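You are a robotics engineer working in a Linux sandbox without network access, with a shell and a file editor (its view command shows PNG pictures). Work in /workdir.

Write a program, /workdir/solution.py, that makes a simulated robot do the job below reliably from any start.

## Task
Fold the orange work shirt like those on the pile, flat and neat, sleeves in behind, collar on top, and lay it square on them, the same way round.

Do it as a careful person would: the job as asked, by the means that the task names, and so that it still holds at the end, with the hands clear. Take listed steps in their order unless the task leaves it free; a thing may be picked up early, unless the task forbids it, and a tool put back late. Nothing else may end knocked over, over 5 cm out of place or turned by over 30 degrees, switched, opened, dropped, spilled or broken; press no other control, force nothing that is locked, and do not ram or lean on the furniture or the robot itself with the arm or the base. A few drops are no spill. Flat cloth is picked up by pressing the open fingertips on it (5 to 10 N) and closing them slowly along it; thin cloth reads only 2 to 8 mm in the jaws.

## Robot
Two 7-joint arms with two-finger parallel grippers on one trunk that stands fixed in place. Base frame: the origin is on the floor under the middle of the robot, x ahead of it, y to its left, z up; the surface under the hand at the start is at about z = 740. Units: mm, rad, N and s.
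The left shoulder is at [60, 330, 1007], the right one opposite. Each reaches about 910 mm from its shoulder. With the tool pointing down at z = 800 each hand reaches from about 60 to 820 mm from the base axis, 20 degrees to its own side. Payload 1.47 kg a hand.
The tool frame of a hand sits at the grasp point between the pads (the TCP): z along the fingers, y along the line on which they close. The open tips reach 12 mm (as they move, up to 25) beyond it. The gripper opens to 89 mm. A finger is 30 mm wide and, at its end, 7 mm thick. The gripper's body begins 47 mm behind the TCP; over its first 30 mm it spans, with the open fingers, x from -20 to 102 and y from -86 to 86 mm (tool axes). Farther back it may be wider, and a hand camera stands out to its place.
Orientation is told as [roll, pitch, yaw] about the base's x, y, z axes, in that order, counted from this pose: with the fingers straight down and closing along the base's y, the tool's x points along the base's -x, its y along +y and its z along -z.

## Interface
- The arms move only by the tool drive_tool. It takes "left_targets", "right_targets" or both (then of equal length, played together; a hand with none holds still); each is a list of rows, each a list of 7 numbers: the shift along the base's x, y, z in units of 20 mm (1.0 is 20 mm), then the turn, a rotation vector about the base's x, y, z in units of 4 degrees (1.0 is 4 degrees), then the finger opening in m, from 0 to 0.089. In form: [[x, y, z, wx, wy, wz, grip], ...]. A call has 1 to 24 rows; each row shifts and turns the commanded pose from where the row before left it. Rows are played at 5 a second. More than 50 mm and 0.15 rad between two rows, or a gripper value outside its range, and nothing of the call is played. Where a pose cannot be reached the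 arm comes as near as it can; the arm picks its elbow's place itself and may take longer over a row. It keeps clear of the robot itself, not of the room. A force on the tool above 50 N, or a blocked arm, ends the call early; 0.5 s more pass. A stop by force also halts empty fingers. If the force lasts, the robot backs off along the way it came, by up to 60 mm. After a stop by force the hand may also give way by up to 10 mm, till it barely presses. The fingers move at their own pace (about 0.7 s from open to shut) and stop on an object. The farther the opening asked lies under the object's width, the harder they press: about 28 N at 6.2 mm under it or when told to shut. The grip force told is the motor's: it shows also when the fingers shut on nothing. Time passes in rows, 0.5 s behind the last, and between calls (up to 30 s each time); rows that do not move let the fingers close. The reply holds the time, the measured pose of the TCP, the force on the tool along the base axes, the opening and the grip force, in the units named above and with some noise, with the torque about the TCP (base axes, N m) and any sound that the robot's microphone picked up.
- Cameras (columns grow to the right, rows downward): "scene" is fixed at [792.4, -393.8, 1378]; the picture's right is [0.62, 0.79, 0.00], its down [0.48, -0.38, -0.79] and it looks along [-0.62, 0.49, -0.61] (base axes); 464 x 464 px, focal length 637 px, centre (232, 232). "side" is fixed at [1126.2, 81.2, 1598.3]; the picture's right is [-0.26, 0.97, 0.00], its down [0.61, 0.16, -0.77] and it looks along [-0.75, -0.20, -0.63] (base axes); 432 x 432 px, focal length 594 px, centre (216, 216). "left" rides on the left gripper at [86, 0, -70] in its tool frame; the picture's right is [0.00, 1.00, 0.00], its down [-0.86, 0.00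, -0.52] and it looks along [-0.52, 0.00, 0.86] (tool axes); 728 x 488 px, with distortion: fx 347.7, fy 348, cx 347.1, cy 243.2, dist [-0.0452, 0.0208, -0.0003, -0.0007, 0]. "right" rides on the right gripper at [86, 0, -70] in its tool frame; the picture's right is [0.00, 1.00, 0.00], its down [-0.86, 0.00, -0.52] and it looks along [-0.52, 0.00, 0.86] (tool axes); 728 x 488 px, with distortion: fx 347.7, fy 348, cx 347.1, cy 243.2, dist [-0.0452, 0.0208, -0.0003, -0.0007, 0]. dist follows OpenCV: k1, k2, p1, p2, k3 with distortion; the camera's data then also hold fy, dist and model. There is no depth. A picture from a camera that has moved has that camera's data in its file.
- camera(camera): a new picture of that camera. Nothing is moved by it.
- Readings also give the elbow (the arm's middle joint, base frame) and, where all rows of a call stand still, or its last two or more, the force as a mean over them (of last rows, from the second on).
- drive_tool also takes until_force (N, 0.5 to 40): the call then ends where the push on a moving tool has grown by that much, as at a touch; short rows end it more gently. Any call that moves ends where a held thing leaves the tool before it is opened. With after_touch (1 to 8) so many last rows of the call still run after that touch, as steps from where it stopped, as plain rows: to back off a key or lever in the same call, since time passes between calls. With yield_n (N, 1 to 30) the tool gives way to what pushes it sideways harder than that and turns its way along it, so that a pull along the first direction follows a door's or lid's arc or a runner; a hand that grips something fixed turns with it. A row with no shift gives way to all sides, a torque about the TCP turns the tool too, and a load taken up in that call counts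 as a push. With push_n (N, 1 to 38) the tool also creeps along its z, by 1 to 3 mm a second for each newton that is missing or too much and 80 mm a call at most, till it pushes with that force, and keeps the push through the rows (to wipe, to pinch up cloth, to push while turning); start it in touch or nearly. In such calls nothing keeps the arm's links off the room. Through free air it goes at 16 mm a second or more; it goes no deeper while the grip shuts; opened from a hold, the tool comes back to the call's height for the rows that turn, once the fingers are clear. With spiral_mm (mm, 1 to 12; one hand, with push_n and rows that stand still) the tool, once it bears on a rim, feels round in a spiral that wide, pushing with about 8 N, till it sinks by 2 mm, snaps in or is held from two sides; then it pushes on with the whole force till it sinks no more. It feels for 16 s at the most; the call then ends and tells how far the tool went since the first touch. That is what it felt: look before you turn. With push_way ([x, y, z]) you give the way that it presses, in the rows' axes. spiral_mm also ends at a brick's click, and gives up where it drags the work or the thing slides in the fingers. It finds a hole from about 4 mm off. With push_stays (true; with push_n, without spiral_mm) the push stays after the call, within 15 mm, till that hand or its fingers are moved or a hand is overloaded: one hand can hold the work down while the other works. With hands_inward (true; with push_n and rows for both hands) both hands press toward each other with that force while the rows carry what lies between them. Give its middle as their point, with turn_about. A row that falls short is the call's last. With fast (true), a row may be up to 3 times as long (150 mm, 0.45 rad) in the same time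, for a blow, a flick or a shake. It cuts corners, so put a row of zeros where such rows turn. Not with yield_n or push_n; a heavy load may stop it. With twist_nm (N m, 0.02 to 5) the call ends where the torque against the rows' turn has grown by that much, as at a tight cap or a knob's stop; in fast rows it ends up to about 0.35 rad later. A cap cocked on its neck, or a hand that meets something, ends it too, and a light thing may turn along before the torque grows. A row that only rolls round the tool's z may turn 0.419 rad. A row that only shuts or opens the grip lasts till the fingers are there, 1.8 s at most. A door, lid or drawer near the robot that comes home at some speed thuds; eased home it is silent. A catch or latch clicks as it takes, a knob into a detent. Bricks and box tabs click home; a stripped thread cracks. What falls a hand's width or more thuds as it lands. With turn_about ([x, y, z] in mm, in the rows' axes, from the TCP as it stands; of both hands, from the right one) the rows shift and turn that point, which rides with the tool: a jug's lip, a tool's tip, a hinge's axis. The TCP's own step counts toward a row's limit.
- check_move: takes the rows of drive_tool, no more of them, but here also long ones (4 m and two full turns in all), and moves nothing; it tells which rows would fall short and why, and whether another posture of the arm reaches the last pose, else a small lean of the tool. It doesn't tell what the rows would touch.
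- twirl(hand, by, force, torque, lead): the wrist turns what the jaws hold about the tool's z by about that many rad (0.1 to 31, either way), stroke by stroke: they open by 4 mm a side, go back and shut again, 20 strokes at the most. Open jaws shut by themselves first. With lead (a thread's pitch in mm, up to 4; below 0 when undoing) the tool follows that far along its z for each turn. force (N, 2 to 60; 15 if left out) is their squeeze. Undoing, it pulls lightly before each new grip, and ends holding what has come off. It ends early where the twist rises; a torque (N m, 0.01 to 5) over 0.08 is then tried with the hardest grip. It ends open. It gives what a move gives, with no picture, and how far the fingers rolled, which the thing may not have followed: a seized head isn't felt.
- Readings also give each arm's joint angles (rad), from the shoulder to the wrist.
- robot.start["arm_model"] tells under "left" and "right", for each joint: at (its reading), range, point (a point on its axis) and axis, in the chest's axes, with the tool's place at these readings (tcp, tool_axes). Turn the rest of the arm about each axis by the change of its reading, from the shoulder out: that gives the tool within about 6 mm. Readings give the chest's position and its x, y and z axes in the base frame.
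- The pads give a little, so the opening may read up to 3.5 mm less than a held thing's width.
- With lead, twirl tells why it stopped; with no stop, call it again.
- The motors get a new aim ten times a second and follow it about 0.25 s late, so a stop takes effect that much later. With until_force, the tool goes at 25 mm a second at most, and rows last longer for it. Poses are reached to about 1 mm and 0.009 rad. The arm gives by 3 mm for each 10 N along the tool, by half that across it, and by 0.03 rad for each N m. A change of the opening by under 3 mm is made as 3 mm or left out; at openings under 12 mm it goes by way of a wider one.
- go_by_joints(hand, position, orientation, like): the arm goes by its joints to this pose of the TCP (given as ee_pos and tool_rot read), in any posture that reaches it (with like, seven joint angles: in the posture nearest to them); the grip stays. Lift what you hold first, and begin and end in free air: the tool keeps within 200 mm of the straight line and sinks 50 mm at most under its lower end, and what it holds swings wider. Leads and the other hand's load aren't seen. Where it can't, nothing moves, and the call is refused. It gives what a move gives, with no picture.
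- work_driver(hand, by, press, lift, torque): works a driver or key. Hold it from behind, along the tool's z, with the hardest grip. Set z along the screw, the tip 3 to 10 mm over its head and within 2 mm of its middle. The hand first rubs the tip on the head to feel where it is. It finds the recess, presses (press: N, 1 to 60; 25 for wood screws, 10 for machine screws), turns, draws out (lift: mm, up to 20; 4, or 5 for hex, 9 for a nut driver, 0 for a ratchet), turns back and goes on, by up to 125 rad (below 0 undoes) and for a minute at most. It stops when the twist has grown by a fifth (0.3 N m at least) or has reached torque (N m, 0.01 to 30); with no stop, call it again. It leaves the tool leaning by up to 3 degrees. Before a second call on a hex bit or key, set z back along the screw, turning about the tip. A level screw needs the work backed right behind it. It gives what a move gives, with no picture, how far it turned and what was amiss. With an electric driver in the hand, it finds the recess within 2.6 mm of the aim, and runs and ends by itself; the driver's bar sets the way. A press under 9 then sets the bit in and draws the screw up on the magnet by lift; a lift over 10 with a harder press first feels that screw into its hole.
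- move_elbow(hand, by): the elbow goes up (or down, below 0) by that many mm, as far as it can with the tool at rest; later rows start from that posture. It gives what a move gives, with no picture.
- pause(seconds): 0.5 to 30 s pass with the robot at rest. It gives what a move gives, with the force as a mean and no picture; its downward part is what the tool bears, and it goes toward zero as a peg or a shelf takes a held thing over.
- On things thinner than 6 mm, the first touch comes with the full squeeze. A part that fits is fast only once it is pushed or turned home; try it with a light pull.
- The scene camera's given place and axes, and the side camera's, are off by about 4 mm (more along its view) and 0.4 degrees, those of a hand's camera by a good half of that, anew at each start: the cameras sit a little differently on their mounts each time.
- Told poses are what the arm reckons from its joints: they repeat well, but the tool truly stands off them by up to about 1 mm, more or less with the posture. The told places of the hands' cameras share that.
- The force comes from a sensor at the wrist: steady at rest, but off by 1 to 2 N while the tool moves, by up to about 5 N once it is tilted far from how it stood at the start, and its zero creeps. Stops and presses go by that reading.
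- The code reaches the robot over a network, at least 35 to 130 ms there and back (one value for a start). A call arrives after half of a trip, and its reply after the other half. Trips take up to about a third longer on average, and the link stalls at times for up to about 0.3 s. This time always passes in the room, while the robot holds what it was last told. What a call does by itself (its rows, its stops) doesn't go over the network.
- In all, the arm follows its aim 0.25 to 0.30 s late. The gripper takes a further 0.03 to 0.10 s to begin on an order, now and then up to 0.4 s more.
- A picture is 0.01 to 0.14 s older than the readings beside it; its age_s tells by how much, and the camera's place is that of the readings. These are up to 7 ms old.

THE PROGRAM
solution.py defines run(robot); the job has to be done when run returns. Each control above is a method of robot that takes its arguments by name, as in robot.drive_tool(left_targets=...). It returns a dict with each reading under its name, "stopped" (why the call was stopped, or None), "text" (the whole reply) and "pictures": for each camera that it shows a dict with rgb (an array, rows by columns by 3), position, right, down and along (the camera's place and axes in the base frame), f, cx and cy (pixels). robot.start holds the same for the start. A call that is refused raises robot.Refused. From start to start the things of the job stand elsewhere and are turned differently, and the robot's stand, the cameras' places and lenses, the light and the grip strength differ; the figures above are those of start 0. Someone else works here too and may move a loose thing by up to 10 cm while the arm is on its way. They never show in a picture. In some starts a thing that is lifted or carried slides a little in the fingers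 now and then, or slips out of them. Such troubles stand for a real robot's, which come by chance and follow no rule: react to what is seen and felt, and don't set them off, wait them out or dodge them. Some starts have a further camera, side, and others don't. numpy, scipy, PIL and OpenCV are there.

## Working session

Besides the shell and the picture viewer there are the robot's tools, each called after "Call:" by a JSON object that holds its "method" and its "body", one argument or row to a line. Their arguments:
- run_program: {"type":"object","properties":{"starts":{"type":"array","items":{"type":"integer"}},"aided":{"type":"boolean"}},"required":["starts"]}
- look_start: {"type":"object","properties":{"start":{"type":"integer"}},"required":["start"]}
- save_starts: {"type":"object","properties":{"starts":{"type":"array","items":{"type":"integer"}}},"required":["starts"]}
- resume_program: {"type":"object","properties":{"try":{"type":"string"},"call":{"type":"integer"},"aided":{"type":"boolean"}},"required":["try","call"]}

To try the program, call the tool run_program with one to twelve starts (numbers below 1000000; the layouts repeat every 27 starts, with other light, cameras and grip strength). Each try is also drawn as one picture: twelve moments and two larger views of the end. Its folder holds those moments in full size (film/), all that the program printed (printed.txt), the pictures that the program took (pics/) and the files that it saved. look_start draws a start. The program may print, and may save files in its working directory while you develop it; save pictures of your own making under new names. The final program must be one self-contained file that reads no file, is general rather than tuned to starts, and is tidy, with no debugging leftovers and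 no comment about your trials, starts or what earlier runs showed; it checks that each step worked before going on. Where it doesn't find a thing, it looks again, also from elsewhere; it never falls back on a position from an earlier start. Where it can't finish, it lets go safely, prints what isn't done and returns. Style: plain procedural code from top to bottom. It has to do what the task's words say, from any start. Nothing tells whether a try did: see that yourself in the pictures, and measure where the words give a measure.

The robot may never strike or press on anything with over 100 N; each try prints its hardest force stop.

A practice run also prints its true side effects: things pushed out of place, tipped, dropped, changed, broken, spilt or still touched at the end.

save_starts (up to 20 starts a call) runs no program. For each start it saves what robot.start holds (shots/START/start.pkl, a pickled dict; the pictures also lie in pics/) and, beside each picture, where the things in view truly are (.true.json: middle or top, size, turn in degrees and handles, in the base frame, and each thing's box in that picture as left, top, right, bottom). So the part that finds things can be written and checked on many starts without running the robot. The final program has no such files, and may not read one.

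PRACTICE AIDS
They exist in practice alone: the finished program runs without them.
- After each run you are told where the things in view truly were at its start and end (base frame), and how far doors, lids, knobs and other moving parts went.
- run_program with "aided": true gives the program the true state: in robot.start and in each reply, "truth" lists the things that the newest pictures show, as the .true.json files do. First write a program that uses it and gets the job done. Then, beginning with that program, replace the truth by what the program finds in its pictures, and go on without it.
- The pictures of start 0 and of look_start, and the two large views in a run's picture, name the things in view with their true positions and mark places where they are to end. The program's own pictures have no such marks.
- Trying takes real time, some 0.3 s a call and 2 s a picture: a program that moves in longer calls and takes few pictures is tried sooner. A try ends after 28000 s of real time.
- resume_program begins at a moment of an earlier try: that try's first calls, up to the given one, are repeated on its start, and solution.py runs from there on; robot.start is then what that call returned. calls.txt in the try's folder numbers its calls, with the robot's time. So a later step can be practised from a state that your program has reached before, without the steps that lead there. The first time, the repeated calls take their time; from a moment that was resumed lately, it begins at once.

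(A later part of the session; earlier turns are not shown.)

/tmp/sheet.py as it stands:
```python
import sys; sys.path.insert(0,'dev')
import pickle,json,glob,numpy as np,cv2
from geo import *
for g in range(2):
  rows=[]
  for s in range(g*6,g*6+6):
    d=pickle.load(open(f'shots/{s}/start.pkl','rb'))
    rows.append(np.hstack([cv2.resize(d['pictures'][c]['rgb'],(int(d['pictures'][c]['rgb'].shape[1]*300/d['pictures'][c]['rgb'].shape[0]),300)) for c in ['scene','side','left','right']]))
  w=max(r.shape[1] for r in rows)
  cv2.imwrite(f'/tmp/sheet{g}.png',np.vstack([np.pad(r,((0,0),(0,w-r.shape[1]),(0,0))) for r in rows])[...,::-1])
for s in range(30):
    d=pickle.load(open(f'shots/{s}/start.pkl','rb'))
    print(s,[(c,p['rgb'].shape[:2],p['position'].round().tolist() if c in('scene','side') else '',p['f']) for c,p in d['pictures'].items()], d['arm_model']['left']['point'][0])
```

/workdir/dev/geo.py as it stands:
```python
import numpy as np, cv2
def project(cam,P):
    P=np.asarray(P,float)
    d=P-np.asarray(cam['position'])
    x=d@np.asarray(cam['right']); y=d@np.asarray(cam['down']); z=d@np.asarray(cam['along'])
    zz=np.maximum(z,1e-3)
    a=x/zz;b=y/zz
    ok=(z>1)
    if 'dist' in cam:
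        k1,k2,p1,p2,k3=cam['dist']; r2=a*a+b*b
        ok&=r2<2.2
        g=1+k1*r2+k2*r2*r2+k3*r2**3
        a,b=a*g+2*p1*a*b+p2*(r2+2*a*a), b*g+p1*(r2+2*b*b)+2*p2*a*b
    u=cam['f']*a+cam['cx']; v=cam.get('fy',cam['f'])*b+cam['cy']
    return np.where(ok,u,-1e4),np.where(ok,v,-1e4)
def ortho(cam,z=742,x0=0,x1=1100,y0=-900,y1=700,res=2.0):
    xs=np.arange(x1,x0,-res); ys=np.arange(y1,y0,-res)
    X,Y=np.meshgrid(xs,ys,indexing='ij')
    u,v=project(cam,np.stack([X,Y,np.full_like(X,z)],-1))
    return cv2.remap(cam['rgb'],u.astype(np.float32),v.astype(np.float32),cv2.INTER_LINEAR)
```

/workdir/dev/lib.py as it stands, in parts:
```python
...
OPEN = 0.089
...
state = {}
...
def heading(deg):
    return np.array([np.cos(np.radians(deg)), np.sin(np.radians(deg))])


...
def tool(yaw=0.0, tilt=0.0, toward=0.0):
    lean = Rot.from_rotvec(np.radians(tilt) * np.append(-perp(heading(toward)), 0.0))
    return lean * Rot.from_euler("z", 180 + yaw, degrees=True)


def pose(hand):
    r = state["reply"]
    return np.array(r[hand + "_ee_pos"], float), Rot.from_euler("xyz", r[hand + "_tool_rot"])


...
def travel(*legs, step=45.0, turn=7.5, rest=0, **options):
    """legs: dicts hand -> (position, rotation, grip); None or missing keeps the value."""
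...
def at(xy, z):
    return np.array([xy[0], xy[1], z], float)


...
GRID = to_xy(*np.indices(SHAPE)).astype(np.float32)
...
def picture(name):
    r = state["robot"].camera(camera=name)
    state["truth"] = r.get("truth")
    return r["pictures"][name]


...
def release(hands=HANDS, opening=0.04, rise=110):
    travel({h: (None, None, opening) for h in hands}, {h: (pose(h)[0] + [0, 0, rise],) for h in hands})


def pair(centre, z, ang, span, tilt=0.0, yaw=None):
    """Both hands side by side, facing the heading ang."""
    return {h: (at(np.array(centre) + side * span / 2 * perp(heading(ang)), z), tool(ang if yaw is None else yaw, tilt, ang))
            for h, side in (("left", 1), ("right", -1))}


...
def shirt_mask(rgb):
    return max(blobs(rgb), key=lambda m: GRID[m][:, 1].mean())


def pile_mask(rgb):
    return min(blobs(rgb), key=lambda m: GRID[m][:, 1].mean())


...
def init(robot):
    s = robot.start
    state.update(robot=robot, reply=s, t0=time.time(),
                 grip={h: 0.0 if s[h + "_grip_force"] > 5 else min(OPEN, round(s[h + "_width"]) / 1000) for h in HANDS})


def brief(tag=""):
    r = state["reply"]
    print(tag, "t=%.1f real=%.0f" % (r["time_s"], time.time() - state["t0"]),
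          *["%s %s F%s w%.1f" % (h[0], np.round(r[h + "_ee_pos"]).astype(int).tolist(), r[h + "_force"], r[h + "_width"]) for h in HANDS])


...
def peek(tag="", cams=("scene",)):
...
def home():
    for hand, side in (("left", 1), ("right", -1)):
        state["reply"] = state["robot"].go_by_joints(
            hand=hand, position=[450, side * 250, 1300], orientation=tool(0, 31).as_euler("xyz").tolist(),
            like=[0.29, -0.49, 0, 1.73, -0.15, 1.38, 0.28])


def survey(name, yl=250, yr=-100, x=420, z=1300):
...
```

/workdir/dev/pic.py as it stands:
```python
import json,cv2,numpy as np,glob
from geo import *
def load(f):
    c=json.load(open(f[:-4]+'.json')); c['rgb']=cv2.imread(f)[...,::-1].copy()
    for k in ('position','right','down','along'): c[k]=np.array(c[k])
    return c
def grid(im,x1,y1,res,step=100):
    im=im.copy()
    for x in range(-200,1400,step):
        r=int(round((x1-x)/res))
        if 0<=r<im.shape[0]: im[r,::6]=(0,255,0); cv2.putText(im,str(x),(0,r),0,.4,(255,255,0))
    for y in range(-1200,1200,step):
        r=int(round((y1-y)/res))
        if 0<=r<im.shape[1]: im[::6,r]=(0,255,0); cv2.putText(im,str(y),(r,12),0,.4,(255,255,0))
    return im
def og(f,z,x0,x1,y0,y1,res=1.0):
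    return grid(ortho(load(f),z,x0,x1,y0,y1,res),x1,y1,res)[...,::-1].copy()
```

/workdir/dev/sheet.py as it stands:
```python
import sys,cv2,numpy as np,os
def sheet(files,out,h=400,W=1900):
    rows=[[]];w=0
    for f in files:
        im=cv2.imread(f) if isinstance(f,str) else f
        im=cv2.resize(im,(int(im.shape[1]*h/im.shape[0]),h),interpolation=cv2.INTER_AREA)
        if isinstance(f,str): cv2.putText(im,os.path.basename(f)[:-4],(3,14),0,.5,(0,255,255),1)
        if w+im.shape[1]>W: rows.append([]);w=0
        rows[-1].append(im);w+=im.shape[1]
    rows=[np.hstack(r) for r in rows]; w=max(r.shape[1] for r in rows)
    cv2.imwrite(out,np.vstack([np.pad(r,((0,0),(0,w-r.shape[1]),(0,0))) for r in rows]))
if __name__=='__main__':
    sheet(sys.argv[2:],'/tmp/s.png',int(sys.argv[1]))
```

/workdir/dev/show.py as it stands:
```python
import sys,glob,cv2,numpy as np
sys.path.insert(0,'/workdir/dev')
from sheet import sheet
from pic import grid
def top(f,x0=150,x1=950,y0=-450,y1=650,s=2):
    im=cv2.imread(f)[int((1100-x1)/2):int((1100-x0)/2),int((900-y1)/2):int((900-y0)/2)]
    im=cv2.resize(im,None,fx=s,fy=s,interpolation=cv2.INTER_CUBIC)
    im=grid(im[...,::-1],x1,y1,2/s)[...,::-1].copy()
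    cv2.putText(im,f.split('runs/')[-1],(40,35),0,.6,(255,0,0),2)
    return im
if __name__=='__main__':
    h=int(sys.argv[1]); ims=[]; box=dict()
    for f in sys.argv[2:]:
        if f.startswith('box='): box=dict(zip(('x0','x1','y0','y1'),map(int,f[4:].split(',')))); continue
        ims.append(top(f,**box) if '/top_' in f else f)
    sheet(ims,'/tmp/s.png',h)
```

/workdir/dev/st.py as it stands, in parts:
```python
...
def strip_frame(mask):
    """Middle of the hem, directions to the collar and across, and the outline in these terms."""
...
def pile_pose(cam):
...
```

Call:
{"method": "run_program", "body": {
  "starts": [0,16],
  "aided": true
}}

```text
start 0: the program ran to its end; ended at 120 s after 47 calls; force stops 0; side effects: none; picture: runs/011_start0/film.png
truly, at the start (base frame, mm): orange work shirt middle [408.0, -37.0, 759.0], its own corners (two of the hem, then the upper outer ends) [[287.0, 182.0, 742.0], [366.0, -258.0, 745.0], [527.0, -197.0, 741.0], [391.0, 163.0, 741.0]], the middle of its top edge [518.0, -38.0, 742.0], 37% lying open; folded orange work shirt middle [506.0, -603.0, 789.0], turned -84.0 degrees; folded orange work shirt middle [515.0, -589.0, 769.0], turned -83.0 degrees; folded orange work shirt middle [511.0, -597.0, 749.0], turned -85.0 degrees
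truly, at the end (base frame, mm): orange work shirt middle [412.0, -532.0, 791.0], its own corners (two of the hem, then the upper outer ends) [[382.0, -345.0, 743.0], [507.0, -626.0, 801.0], [563.0, -569.0, 800.0], [412.0, -377.0, 741.0]], the middle of its top edge [609.0, -528.0, 800.0], 35% lying open; folded orange work shirt middle [506.0, -603.0, 789.0], turned -84.0 degrees; folded orange work shirt middle [515.0, -589.0, 769.0], turned -83.0 degrees
[331, -119, 751], [632, 26, 748], [520, 368, 741]] neck [727.0, 272.0, 742.0] top 801.0 open 0.57
collar [771. 212.] P1 [753. 133.] hem [ 335. -115.] [332. 324.] P2 [340. -18.]
pinch 8.4 t=52.5 real=340 l [754, 131, 768] F[-0.5, 0.5, 7.5] w6.4 r [342, -15, 768] F[-0.1, -0.4, 6.9] w6.8
   span 622 tension 0.7
   span 642 tension 2.3
   span 652 tension 3.9
reverse t=62.1 real=440 l [330, 337, 1059] F[0.0, -4.3, -0.4] w3.2 r [329, -317, 1060] F[0.3, 4.3, -0.6] w3.6
  truth  own [[386, -312, 742], [351, -315, 954], [356, 221, 851], [542, 171, 741]] neck [330.0, 352.0, 899.0] top 1049.0 open 0.27
laid2 t=65.6 real=474 l [588, 330, 780] F[-0.2, -1.4, 0.1] w3.2 r [588, -310, 780] F[0.3, 1.2, -0.1] w3.6
2 t=71.6 real=500 l [400, 249, 1229] F[-0.3, 0.8, 0.1] w88.8 r [401, -102, 1230] F[0.2, -0.1, -0.4] w88.8
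  truth  own [[417, -317, 742], [524, -315, 741], [431, 213, 745], [561, 161, 741]] neck [463.0, 344.0, 742.0] top 776.0 open 0.5
S4 [ 468. -334.] widths [np.float64(264.0), np.float64(272.0), np.float64(272.0), np.float64(268.0), np.float64(262.0), np.float64(256.0), np.float64(244.0)] len 690.0
pinch 8.4 t=84.3 real=624 l [363, 2, 770] F[0.5, 0.3, 7.2] w7.2 r [592, -1, 769] F[1.0, 0.2, 7.3] w7.6
slide 155.0
hang4 t=87.8 real=668 l [357, 25, 1186] F[0.5, 0.0, -0.8] w3.2 r [591, -26, 1183] F[-0.9, -0.1, -0.9] w6.4
  truth  own [[353, 8, 828], [603, -27, 842], [519, -4, 883], [361, 9, 869]] neck [443.0, 20.0, 821.0] top 1176.0 open 0.1
hang5 t=92.9 real=717 l [564, -368, 1200] F[0.3, -0.2, -1.0] w2.8 r [591, -606, 1200] F[0.2, 0.7, -0.8] w6.0
  truth  own [[556, -338, 864], [592, -607, 857], [584, -528, 898], [597, -360, 904]] neck [568.0, -413.0, 864.0] top 1220.0 open 0.1
laid4 t=98.5 real=775 l [199, -411, 842] F[0.1, 0.7, 0.1] w2.8 r [226, -648, 842] F[0.4, 0.1, 0.0] w4.4
3 t=104.6 real=801 l [403, 99, 1200] F[-0.2, 0.6, -0.1] w88.4 r [393, -556, 1200] F[0.0, 0.0, -0.4] w88.8
  truth  own [[376, -344, 742], [497, -622, 809], [480, -537, 806], [406, -373, 741]] neck [509.0, -453.0, 771.0] top 830.0 open 0.31
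pinch 3.8 t=111.3 real=871 l [402, 99, 1200] F[-0.2, 0.8, 0.0] w88.4 r [501, -606, 830] F[-0.8, -1.0, 7.0] w3.2
slid t=113.9 real=916 l [403, 99, 1200] F[0.0, 0.4, -0.1] w88.4 r [625, -695, 829] F[-1.6, 1.0, 3.7] w3.2
4 t=119.6 real=957 l [400, 100, 1200] F[0.0, 0.5, 0.0] w88.4 r [456, -603, 1199] F[0.4, -0.2, -0.3] w88.8
  truth  own [[382, -345, 743], [507, -626, 801], [563, -569, 800], [412, -377, 741]] neck [609.0, -528.0, 800.0] top 839.0 open 0.35

start 16: the program ran to its end; ended at 105 s after 47 calls; force stops 0; side effects: none; picture: runs/011_start16/film.png
truly, at the start (base frame, mm): orange work shirt middle [446.0, 63.0, 759.0], its own corners (two of the hem, then the upper outer ends) [[347.0, 292.0, 742.0], [382.0, -153.0, 745.0], [549.0, -108.0, 741.0], [448.0, 263.0, 741.0]], the middle of its top edge [555.0, 51.0, 742.0], 37% lying open; folded orange work shirt middle [484.0, -460.0, 789.0], turned -94.0 degrees; folded orange work shirt middle [497.0, -458.0, 769.0], turned -93.0 degrees; folded orange work shirt middle [490.0, -467.0, 749.0], turned -96.0 degrees
truly, at the end (base frame, mm): orange work shirt middle [436.0, -419.0, 804.0], its own corners (two of the hem, then the upper outer ends) [[552.0, -330.0, 805.0], [537.0, -551.0, 802.0], [547.0, -462.0, 801.0], [534.0, -378.0, 805.0]], the middle of its top edge [622.0, -434.0, 800.0], 31% lying open; folded orange work shirt middle [484.0, -460.0, 789.0], turned -94.0 degrees; folded orange work shirt middle [497.0, -458.0, 769.0], turned -93.0 degrees
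[634, 12, 741], [524, 395, 741]] neck [721.0, 267.0, 743.0] top 799.0 open 0.56
collar [775. 210.] P1 [760. 131.] hem [ 337. -115.] [363. 317.] P2 [346. -19.]
pinch 5.2 t=44.8 real=272 l [763, 130, 768] F[-0.3, -0.1, 7.3] w3.6 r [347, -18, 767] F[0.3, -0.2, 7.6] w3.6
   span 622 tension 0.6
   span 644 tension 2.2
   span 653 tension 3.3
reverse t=54.8 real=377 l [330, 403, 1059] F[0.5, -4.2, -0.8] w3.6 r [330, -252, 1059] F[0.1, 3.7, -0.6] w3.1
  truth  own [[417, -244, 742], [348, -254, 956], [354, 287, 849], [533, 239, 741]] neck [328.0, 409.0, 905.0] top 1051.0 open 0.28
laid2 t=58.4 real=416 l [588, 394, 780] F[-0.9, -0.8, 0.0] w3.6 r [588, -244, 779] F[-0.3, 0.8, -0.2] w3.1
2 t=64.2 real=443 l [400, 250, 1230] F[-0.2, -0.2, -0.7] w88.8 r [401, -101, 1230] F[0.9, 0.1, -0.7] w88.8
  truth  own [[452, -241, 742], [524, -248, 741], [418, 284, 748], [548, 235, 741]] neck [462.0, 411.0, 742.0] top 773.0 open 0.5
S4 [ 476. -254.] widths [np.float64(266.0), np.float64(262.0), np.float64(264.0), np.float64(266.0), np.float64(258.0), np.float64(252.0), np.float64(244.0)] len 682.0
pinch 4.3 t=72.8 real=507 l [363, 68, 770] F[-0.5, -0.3, 7.5] w6.0 r [589, 69, 769] F[-0.2, -0.1, 7.1] w5.5
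slide 70.0
hang4 t=75.5 real=559 l [358, 91, 1185] F[1.6, -0.3, -1.1] w5.2 r [589, 46, 1183] F[-0.3, 0.0, -1.8] w5.2
  truth  own [[399, 76, 847], [609, 41, 852], [530, 62, 882], [453, 88, 892]] neck [471.0, 104.0, 819.0] top 1176.0 open 0.09
hang5 t=80.3 real=646 l [639, -303, 1202] F[-0.2, -0.2, -0.8] w4.8 r [627, -539, 1201] F[0.0, 0.5, -0.6] w4.8
  truth  own [[631, -342, 887], [624, -544, 866], [633, -463, 901], [632, -386, 926]] neck [671.0, -374.0, 859.0] top 1215.0 open 0.09
laid4 t=84.9 real=741 l [272, -282, 841] F[-0.2, -0.2, -0.5] w4.3 r [259, -517, 842] F[0.6, 0.2, -0.2] w4.8
3 t=90.7 real=766 l [400, 101, 1199] F[-0.1, -0.3, -0.3] w88.8 r [407, -435, 1200] F[0.5, 0.0, -0.2] w88.3
  truth  own [[551, -330, 805], [524, -540, 805], [528, -448, 806], [534, -378, 805]] neck [599.0, -388.0, 800.0] top 831.0 open 0.31
pinch 4.4 t=98.6 real=852 l [399, 101, 1200] F[0.1, -0.1, 0.0] w88.8 r [538, -524, 829] F[-1.0, 0.2, 6.9] w3.6
slid t=100.5 real=882 l [399, 101, 1200] F[-0.1, -0.3, -0.3] w88.8 r [584, -573, 828] F[-1.2, 1.4, 2.5] w3.1
4 t=105.2 real=915 l [400, 99, 1200] F[-0.7, -0.2, -0.2] w88.8 r [433, -460, 1200] F[0.4, 0.0, -0.1] w88.8
  truth  own [[552, -330, 805], [537, -551, 802], [547, -462, 801], [534, -378, 805]] neck [622.0, -434.0, 800.0] top 838.0 open 0.31
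```

```bash
cd /workdir; python3 dev/show.py 480 box=200,900,-400,500 runs/011_start0/top_[12].png runs/011_start16/top_[12].png box=100,800,-850,-150 runs/011_start0/top_[34].png runs/011_start16/top_[34].png; head -12 runs/011_start*/printed.txt | cut -c1-200; ls runs/011_start0/pics runs/011_start16/pics | grep png | tr '\n' ' '
```

```text
==> runs/011_start0/printed.txt <==
0 t=9.0 real=14 l [450, 249, 1300] F[-0.3, 0.7, -0.1] w88.8 r [450, -250, 1300] F[0.2, 0.0, -0.2] w88.8
  truth  own [[287, 182, 742], [366, -258, 745], [527, -197, 741], [391, 163, 741]] neck [518.0, -38.0, 742.0] top 806.0 open 0.37
pile [ 504. -602.] 6.6 [355. 283.]
pinch 8.4 t=24.2 real=133 l [497, 152, 769] F[0.4, 0.8, 7.0] w6.0 r [642, -145, 768] F[-0.4, 0.4, 6.7] w3.6
SHORT 19 16 17 chest axes: [[1.0, 0.0, 0.0], [0.0, 1.0, 0.0001], [0.0, -0.0001, 1.0]] time_s: 28.4
left_ee_pos: [297.2, 295.2, 1395.6]
left_tool_r
laid t=33.6 real=231 l [582, 417, 780] F[-0.7, 0.5, -0.3] w4.0 r [738, 83, 780] F[0.3, 0.1, -0.2] w3.6
1 t=39.9 real=256 l [420, 300, 1300] F[-0.1, 0.6, -0.3] w88.8 r [420, -49, 1300] F[0.3, 0.1, -0.1] w88.8
  truth  own [[347, 356, 742], [331, -119, 751], [632, 26, 748], [520, 368, 741]] neck [727.0, 272.0, 742.0] top 801.0 open 0.57
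collar [771. 212.] P1 [753. 133.] hem [ 335. -115.] [332. 324.] P2 [340. -18.]
pinch 8.4 t=52.5 real=340 l [754, 131, 768] F[-0.5, 0.5, 7.5] w6.4 r [342, -15, 768] F[-0.1, -0.4, 6.9] w6.8

==> runs/011_start16/printed.txt <==
0 t=8.4 real=12 l [450, 250, 1300] F[-0.1, -0.4, -0.3] w88.8 r [450, -250, 1299] F[0.2, 0.5, -0.1] w88.8
  truth  own [[347, 292, 742], [382, -153, 745], [549, -108, 741], [448, 263, 741]] neck [555.0, 51.0, 742.0] top 806.0 open 0.37
pile [ 482. -460.] -3.2 [354. 281.]
pinch 3.8 t=18.9 real=82 l [551, 244, 769] F[-0.7, 0.4, 7.1] w6.0 r [669, -64, 768] F[-0.2, 0.7, 7.5] w3.6
SHORT 19 16 17 chest axes: [[1.0, 0.0, -0.0002], [0.0, 1.0, 0.0], [0.0002, 0.0, 1.0]] time_s: 23.1
left_ee_pos: [298.3, 295.6, 1395.4]
left_tool_r
laid t=28.3 real=185 l [581, 418, 780] F[-0.2, -0.9, 0.0] w5.5 r [738, 81, 779] F[0.8, -0.2, -1.0] w3.6
1 t=34.7 real=207 l [420, 300, 1300] F[-0.7, -0.3, 0.4] w88.3 r [420, -50, 1300] F[0.5, 0.3, -0.3] w88.8
  truth  own [[388, 353, 742], [332, -122, 744], [634, 12, 741], [524, 395, 741]] neck [721.0, 267.0, 743.0] top 799.0 open 0.56
collar [775. 210.] P1 [760. 131.] hem [ 337. -115.] [363. 317.] P2 [346. -19.]
pinch 5.2 t=44.8 real=272 l [763, 130, 768] F[-0.3, -0.1, 7.3] w3.6 r [347, -18, 767] F[0.3, -0.2, 7.6] w3.6
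000_left.png 000_right.png 000_scene.png 000_side.png 005_left.png 006_right.png 008_right.png 019_left.png 020_right.png 029_left.png 030_right.png 031_scene.png 036_left.png 037_right.png 043_scene.png 044_side.png 047_scene.png 048_side.png 054_right.png 062_right.png 000_left.png 000_right.png 000_scene.png 000_side.png 005_left.png 006_right.png 008_right.png 019_left.png 020_right.png 029_left.png 030_right.png 031_scene.png 036_left.png 037_right.png 043_scene.png 044_side.png 046_scene.png 047_side.png 052_right.png 060_right.png 
```

View /tmp/s.png

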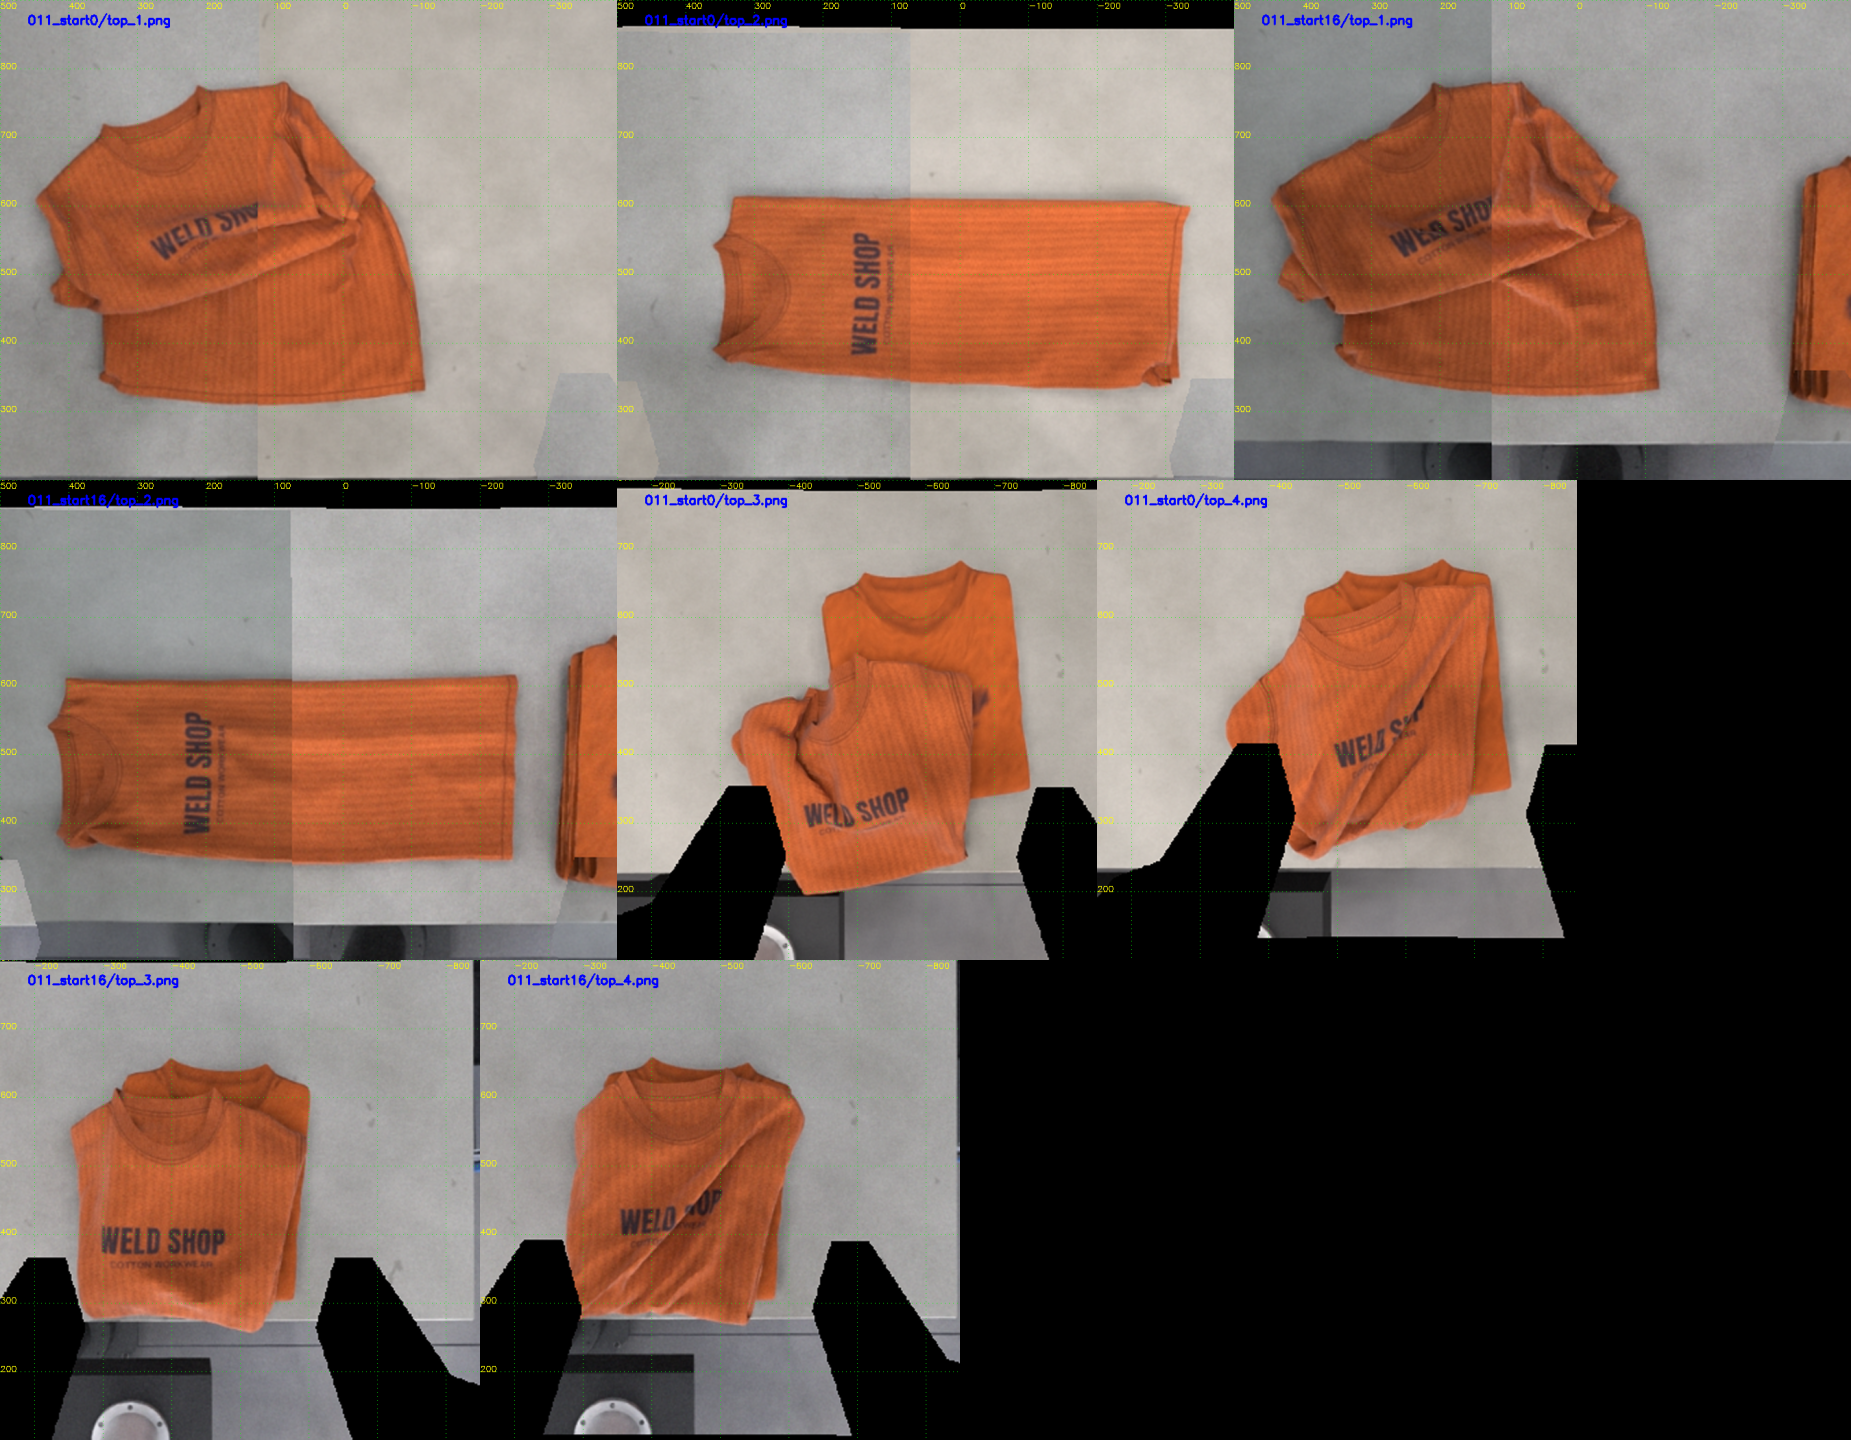

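```bash
cd /workdir; cat > dev/e9.py <<'EOF'
def piletruth():
    print("   ", [(t["centre"][:2], t["yaw"] + 90, t["tilt"]) for t in state["truth"] if t["name"].startswith("folded")])


def see(centre):
    travel({"right": (at(pose("right")[0], 1000),)}, {"right": (at(centre + [-55, 0], 1230), tool(0, 31), OPEN)})
    out = pile_pose(picture("right"))
    piletruth()
    return out


def push(centre, turn, way, half, dist, yaw, tilt):
    d = heading(turn + way)
    r = tool(yaw, tilt, turn + way)
    p = centre - (half + 55) * d
    travel({"right": (at(p, 950), r, 0.08)}, {"right": (at(p, 768),)})
    brief("down")
    for k in range(1, 5):
        travel({"right": (at(p + (35 + dist) * k / 4 * d, 768),), "step": 12}, until_force=20)
        brief("push")
    travel({"right": (at(p + (dist + 10) * d, 775),)})


def run(robot):
    init(robot)
    home()
    rgb = survey("0", 250, -250, 450)
    centre, turn = see(GRID[pile_mask(rgb)].mean(0))
    push(centre, turn, 90, 143, 80, turn - 90, 10)
    peek("", ("scene", "side"))
    centre, turn = see(centre + [0, 80])
    push(centre, turn, 180, 186, 60, turn, 0)
    centre, turn = see(centre + [-60, 0])
    push(centre, turn, 0, 186, 60, turn, 0)
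    centre, turn = see(centre + [60, 0])
EOF
cat dev/lib.py dev/st.py dev/e9.py > solution.py
```

```text
(no output)
```

Call:
{"method": "run_program", "body": {
  "starts": [0],
  "aided": true
}}

```text
start 0: the program ran to its end; ended at 62 s after 34 calls; force stops 0; side effects: wear pile was pushed out of place; picture: runs/012_start0/film.png
truly, at the start (base frame, mm): orange work shirt middle [408.0, -37.0, 759.0], its own corners (two of the hem, then the upper outer ends) [[287.0, 182.0, 742.0], [366.0, -258.0, 745.0], [527.0, -197.0, 741.0], [391.0, 163.0, 741.0]], the middle of its top edge [518.0, -38.0, 742.0], 37% lying open; folded orange work shirt middle [506.0, -603.0, 789.0], turned -84.0 degrees; folded orange work shirt middle [515.0, -589.0, 769.0], turned -83.0 degrees; folded orange work shirt middle [511.0, -597.0, 749.0], turned -85.0 degrees
truly, at the end (base frame, mm): orange work shirt middle [408.0, -37.0, 759.0], its own corners (two of the hem, then the upper outer ends) [[287.0, 182.0, 742.0], [366.0, -258.0, 745.0], [527.0, -197.0, 741.0], [391.0, 163.0, 741.0]], the middle of its top edge [518.0, -38.0, 742.0], 37% lying open; folded orange work shirt middle [492.0, -536.0, 789.0], turned -83.0 degrees
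6. 282.]
    [([506.0, -603.0], 6.0, 0)]
SHORT 185 12 18 chest axes: [[1.0, -0.0001, 0.0], [0.0001, 1.0, 0.0], [0.0, 0.0, 1.0]] time_s: 16.9
left_ee_pos: [450.3, 249.6, 1300.1]
left_tool_r
down t=19.3 real=23 l [450, 250, 1300] F[-0.2, 0.6, -0.2] w88.8 r [530, -800, 770] F[0.3, -0.1, -0.3] w80.0
push t=21.1 real=25 l [450, 250, 1300] F[-0.3, 0.3, -0.1] w88.8 r [526, -771, 767] F[-0.1, -0.5, -0.3] w80.0
push t=22.8 real=30 l [450, 250, 1300] F[-0.3, 0.5, -0.2] w88.8 r [521, -745, 771] F[0.8, -3.2, 3.0] w80.4
push t=24.6 real=37 l [450, 250, 1300] F[-0.3, 0.5, -0.2] w88.8 r [518, -716, 772] F[0.7, -5.4, 7.2] w81.2
push t=26.4 real=43 l [450, 250, 1300] F[-0.3, 0.4, -0.2] w88.8 r [515, -689, 771] F[-0.1, -7.5, 12.0] w82.0
STOP stopped in row 1 (right hand): the held thing left the tool; the commanded pose is now the measured one
 t=27.4 real=46 l [450, 250, 1300] F[-0.2, 0.7, -0.2] w88.8 r [517, -703, 765] F[-0.2, -0.2, -0.3] w78.8
  truth  own [[287, 182, 742], [366, -258, 745], [527, -197, 741], [391, 163, 741]] neck [518.0, -38.0, 742.0] top 806.0 open 0.37
pile [ 496. -534.] 8.1 [356. 282.]
    [([498.0, -536.0], 8.0, 0)]
down t=36.8 real=58 l [450, 250, 1300] F[-0.1, 0.6, -0.2] w88.8 r [734, -501, 768] F[0.2, 0.2, -0.8] w80.0
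push t=38.5 real=60 l [450, 250, 1300] F[0.0, 0.5, -0.1] w88.8 r [711, -504, 769] F[0.4, 0.1, -0.2] w80.0
push t=40.0 real=63 l [450, 250, 1300] F[0.0, 0.6, -0.3] w88.8 r [688, -506, 768] F[1.9, -0.1, -1.1] w80.0
push t=41.6 real=68 l [450, 250, 1300] F[0.0, 0.5, -0.3] w88.8 r [664, -511, 768] F[2.0, 0.2, -0.2] w80.0
push t=43.1 real=74 l [450, 250, 1300] F[0.0, 0.4, -0.2] w88.8 r [640, -514, 768] F[2.2, -0.3, -0.4] w80.0
pile [ 438. -541.] 8.1 [355. 282.]
    [([440.0, -543.0], 8.0, 0)]
down t=51.0 real=86 l [450, 250, 1300] F[-0.1, 0.5, -0.3] w88.8 r [198, -575, 768] F[0.4, 0.2, -0.2] w80.0
push t=52.6 real=88 l [450, 250, 1300] F[-0.3, 0.6, -0.2] w88.8 r [224, -572, 768] F[0.4, -0.2, -0.2] w80.0
push t=54.0 real=90 l [450, 250, 1300] F[-0.2, 0.5, 0.0] w88.8 r [247, -568, 768] F[-1.1, 0.3, -0.6] w79.6
push t=55.6 real=95 l [450, 250, 1300] F[0.0, 0.8, -0.2] w88.8 r [270, -566, 770] F[-3.7, -0.6, 4.5] w80.4
STOP stopped in row 3 (right hand): the force on the tool changed by as much as was asked; the commanded pose now lies on the row's line, as far along as t
push t=57.4 real=101 l [450, 250, 1300] F[0.0, 1.0, -0.1] w88.8 r [292, -563, 772] F[-1.8, 0.0, 3.3] w79.6
pile [ 490. -536.] 8.0 [355. 281.]
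    [([492.0, -536.0], 7.0, 0)]
```

```bash
cd /workdir; ls runs/012_start0/pics | grep png | tr '\n' ' '; python3 - <<'EOF'
import json,glob
for f in sorted(glob.glob('/workdir/runs/012_start0/pics/*true*')): print(f)
EOF
python3 dev/sheet.py 500 $(ls runs/012_start0/pics/0[0-9][0-9]_right.png | tail -4)
```

```text
000_left.png 000_right.png 000_scene.png 000_side.png 005_left.png 006_right.png 009_right.png 019_scene.png 020_side.png 023_right.png 033_right.png 043_right.png 
```

View /tmp/s.png

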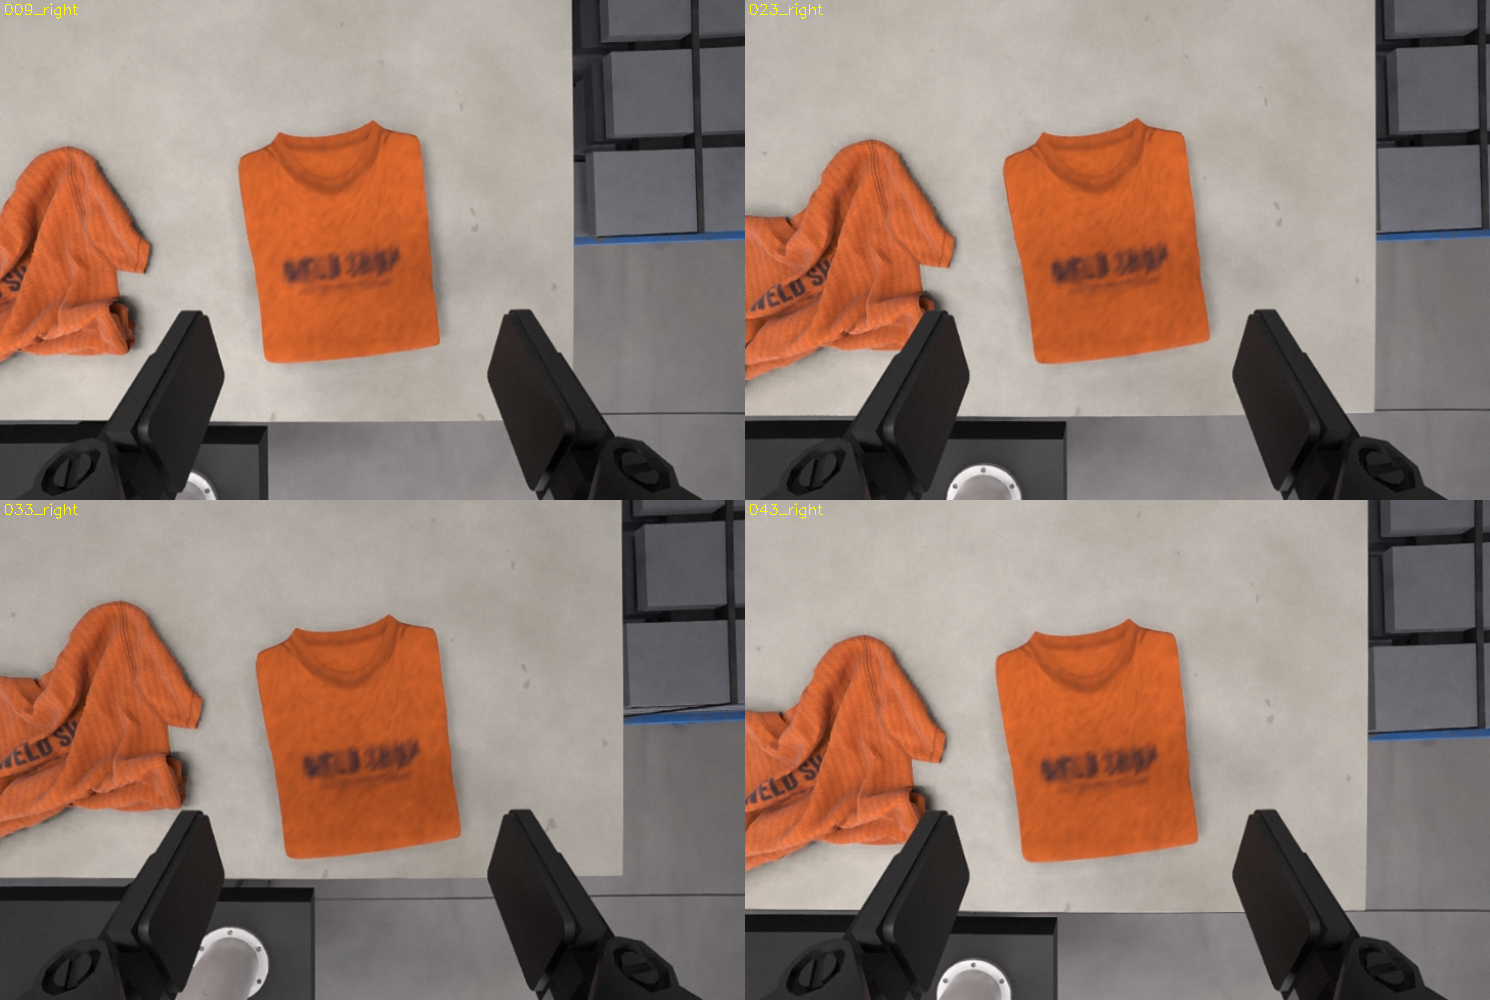

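```bash
cd /workdir; python3 dev/sheet.py 420 runs/011_start0/pics/029_left.png runs/011_start0/pics/030_right.png runs/011_start0/pics/031_scene.png runs/011_start16/pics/029_left.png runs/011_start16/pics/030_right.png runs/011_start16/pics/031_scene.png runs/011_start0/pics/043_scene.png runs/011_start0/pics/044_side.png runs/011_start16/pics/043_scene.png runs/011_start16/pics/044_side.png runs/011_start16/pics/047_side.png
```

```text
(no output)
```

View /tmp/s.png

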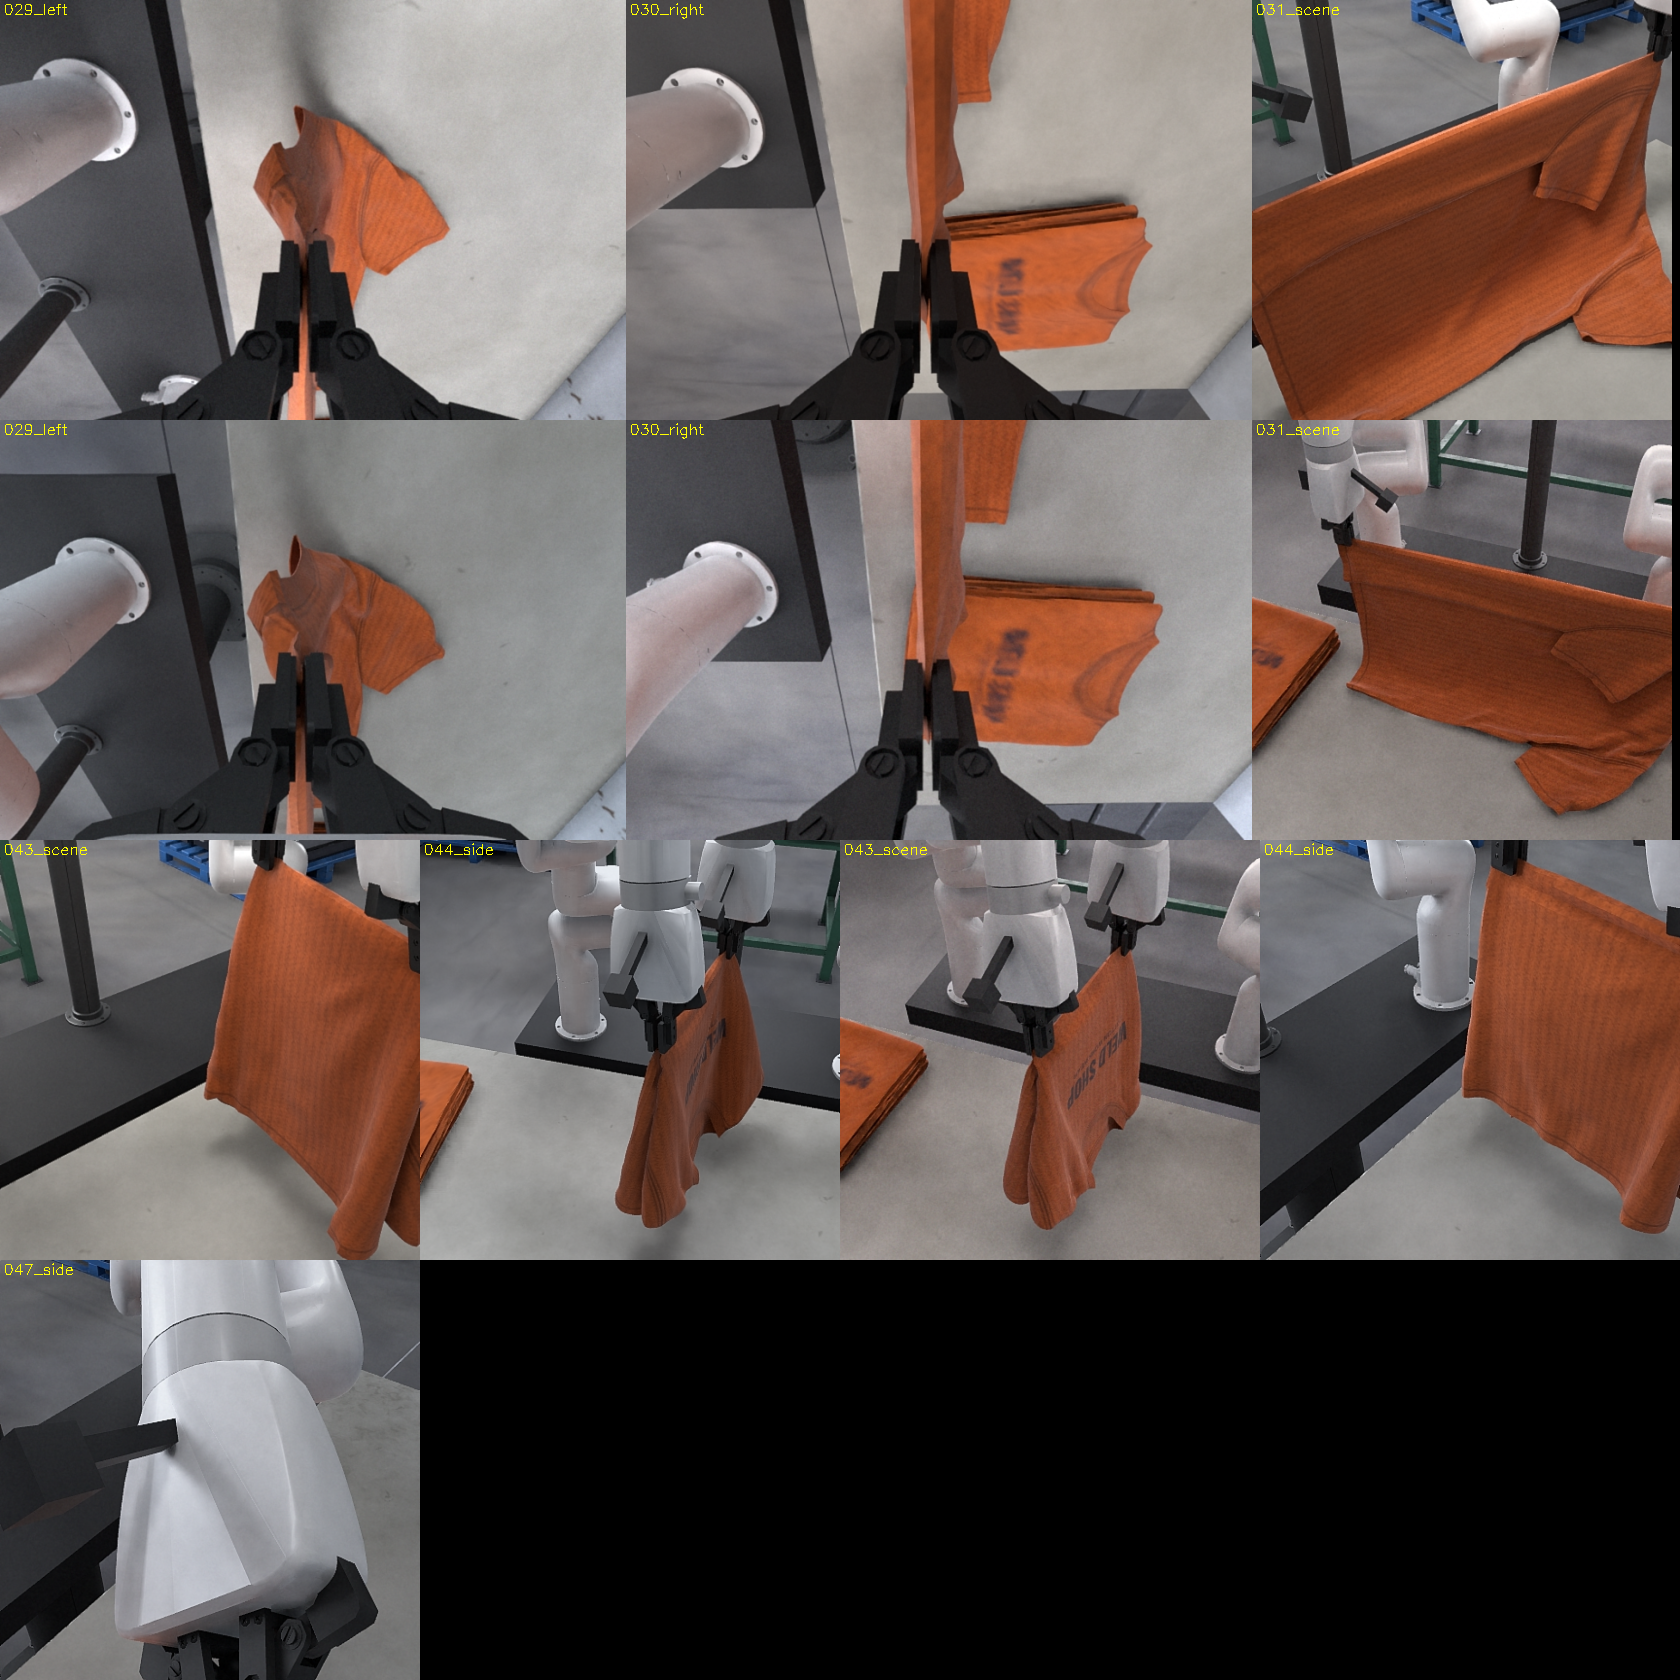

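```bash
cd /workdir; sed -n 15,32p runs/011_start16/calls.txt; cat > dev/e10.py <<'EOF'
def s_lay(y, span, near=385.0):
    def both(x, z, tilt=0, step=45, less=0):
        return pair([x, y], z, 0, span - less, tilt, 90) | {"step": step}
    travel(both(835, 1255, 62), both(740, 1125, 42), both(570, 970, 15), both(450, 970), both(near - 45, 1040, step=35), both(near + 10, 1065, step=25))
    peek("reverse", ("left", "scene"))
    travel(both(near + 80, 985, step=30), both(near + 245, 805, step=35), both(near + 290, 780, step=22, less=15))
    brief("laid2")
    release(opening=0.03)


def widths(rgb):
    origin, frame, edge = strip_frame(shirt_mask(rgb))
    print("strip", origin.round(), "widths", [int(np.ptp(edge[np.abs(edge[:, 0] - k) < 8, 1])) for k in range(30, int(edge[:, 0].max()) - 40, 60)], "len", np.ptp(edge[:, 0]).round())


def run(robot):
    init(robot)
    l, r = pose("left")[0], pose("right")[0]
    s_lay((l[1] + r[1]) / 2, l[1] - r[1])
    rgb = survey("2", 250, -100, 420, 1200)
    widths(rgb)
EOF
cat dev/lib.py dev/st.py dev/e10.py > solution.py
```

```text
15 34.8 s camera
16 39.6 s drive_tool
17 44.8 s drive_tool
18 49.6 s drive_tool
19 50.6 s drive_tool
20 51.6 s drive_tool
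21 54.8 s drive_tool
22 54.9 s camera
23 55.0 s camera
24 55.1 s camera
25 58.4 s drive_tool
26 61.0 s drive_tool
27 64.2 s drive_tool
28 64.3 s camera
29 64.4 s camera
30 68.5 s drive_tool
31 72.8 s drive_tool
32 75.5 s drive_tool
```

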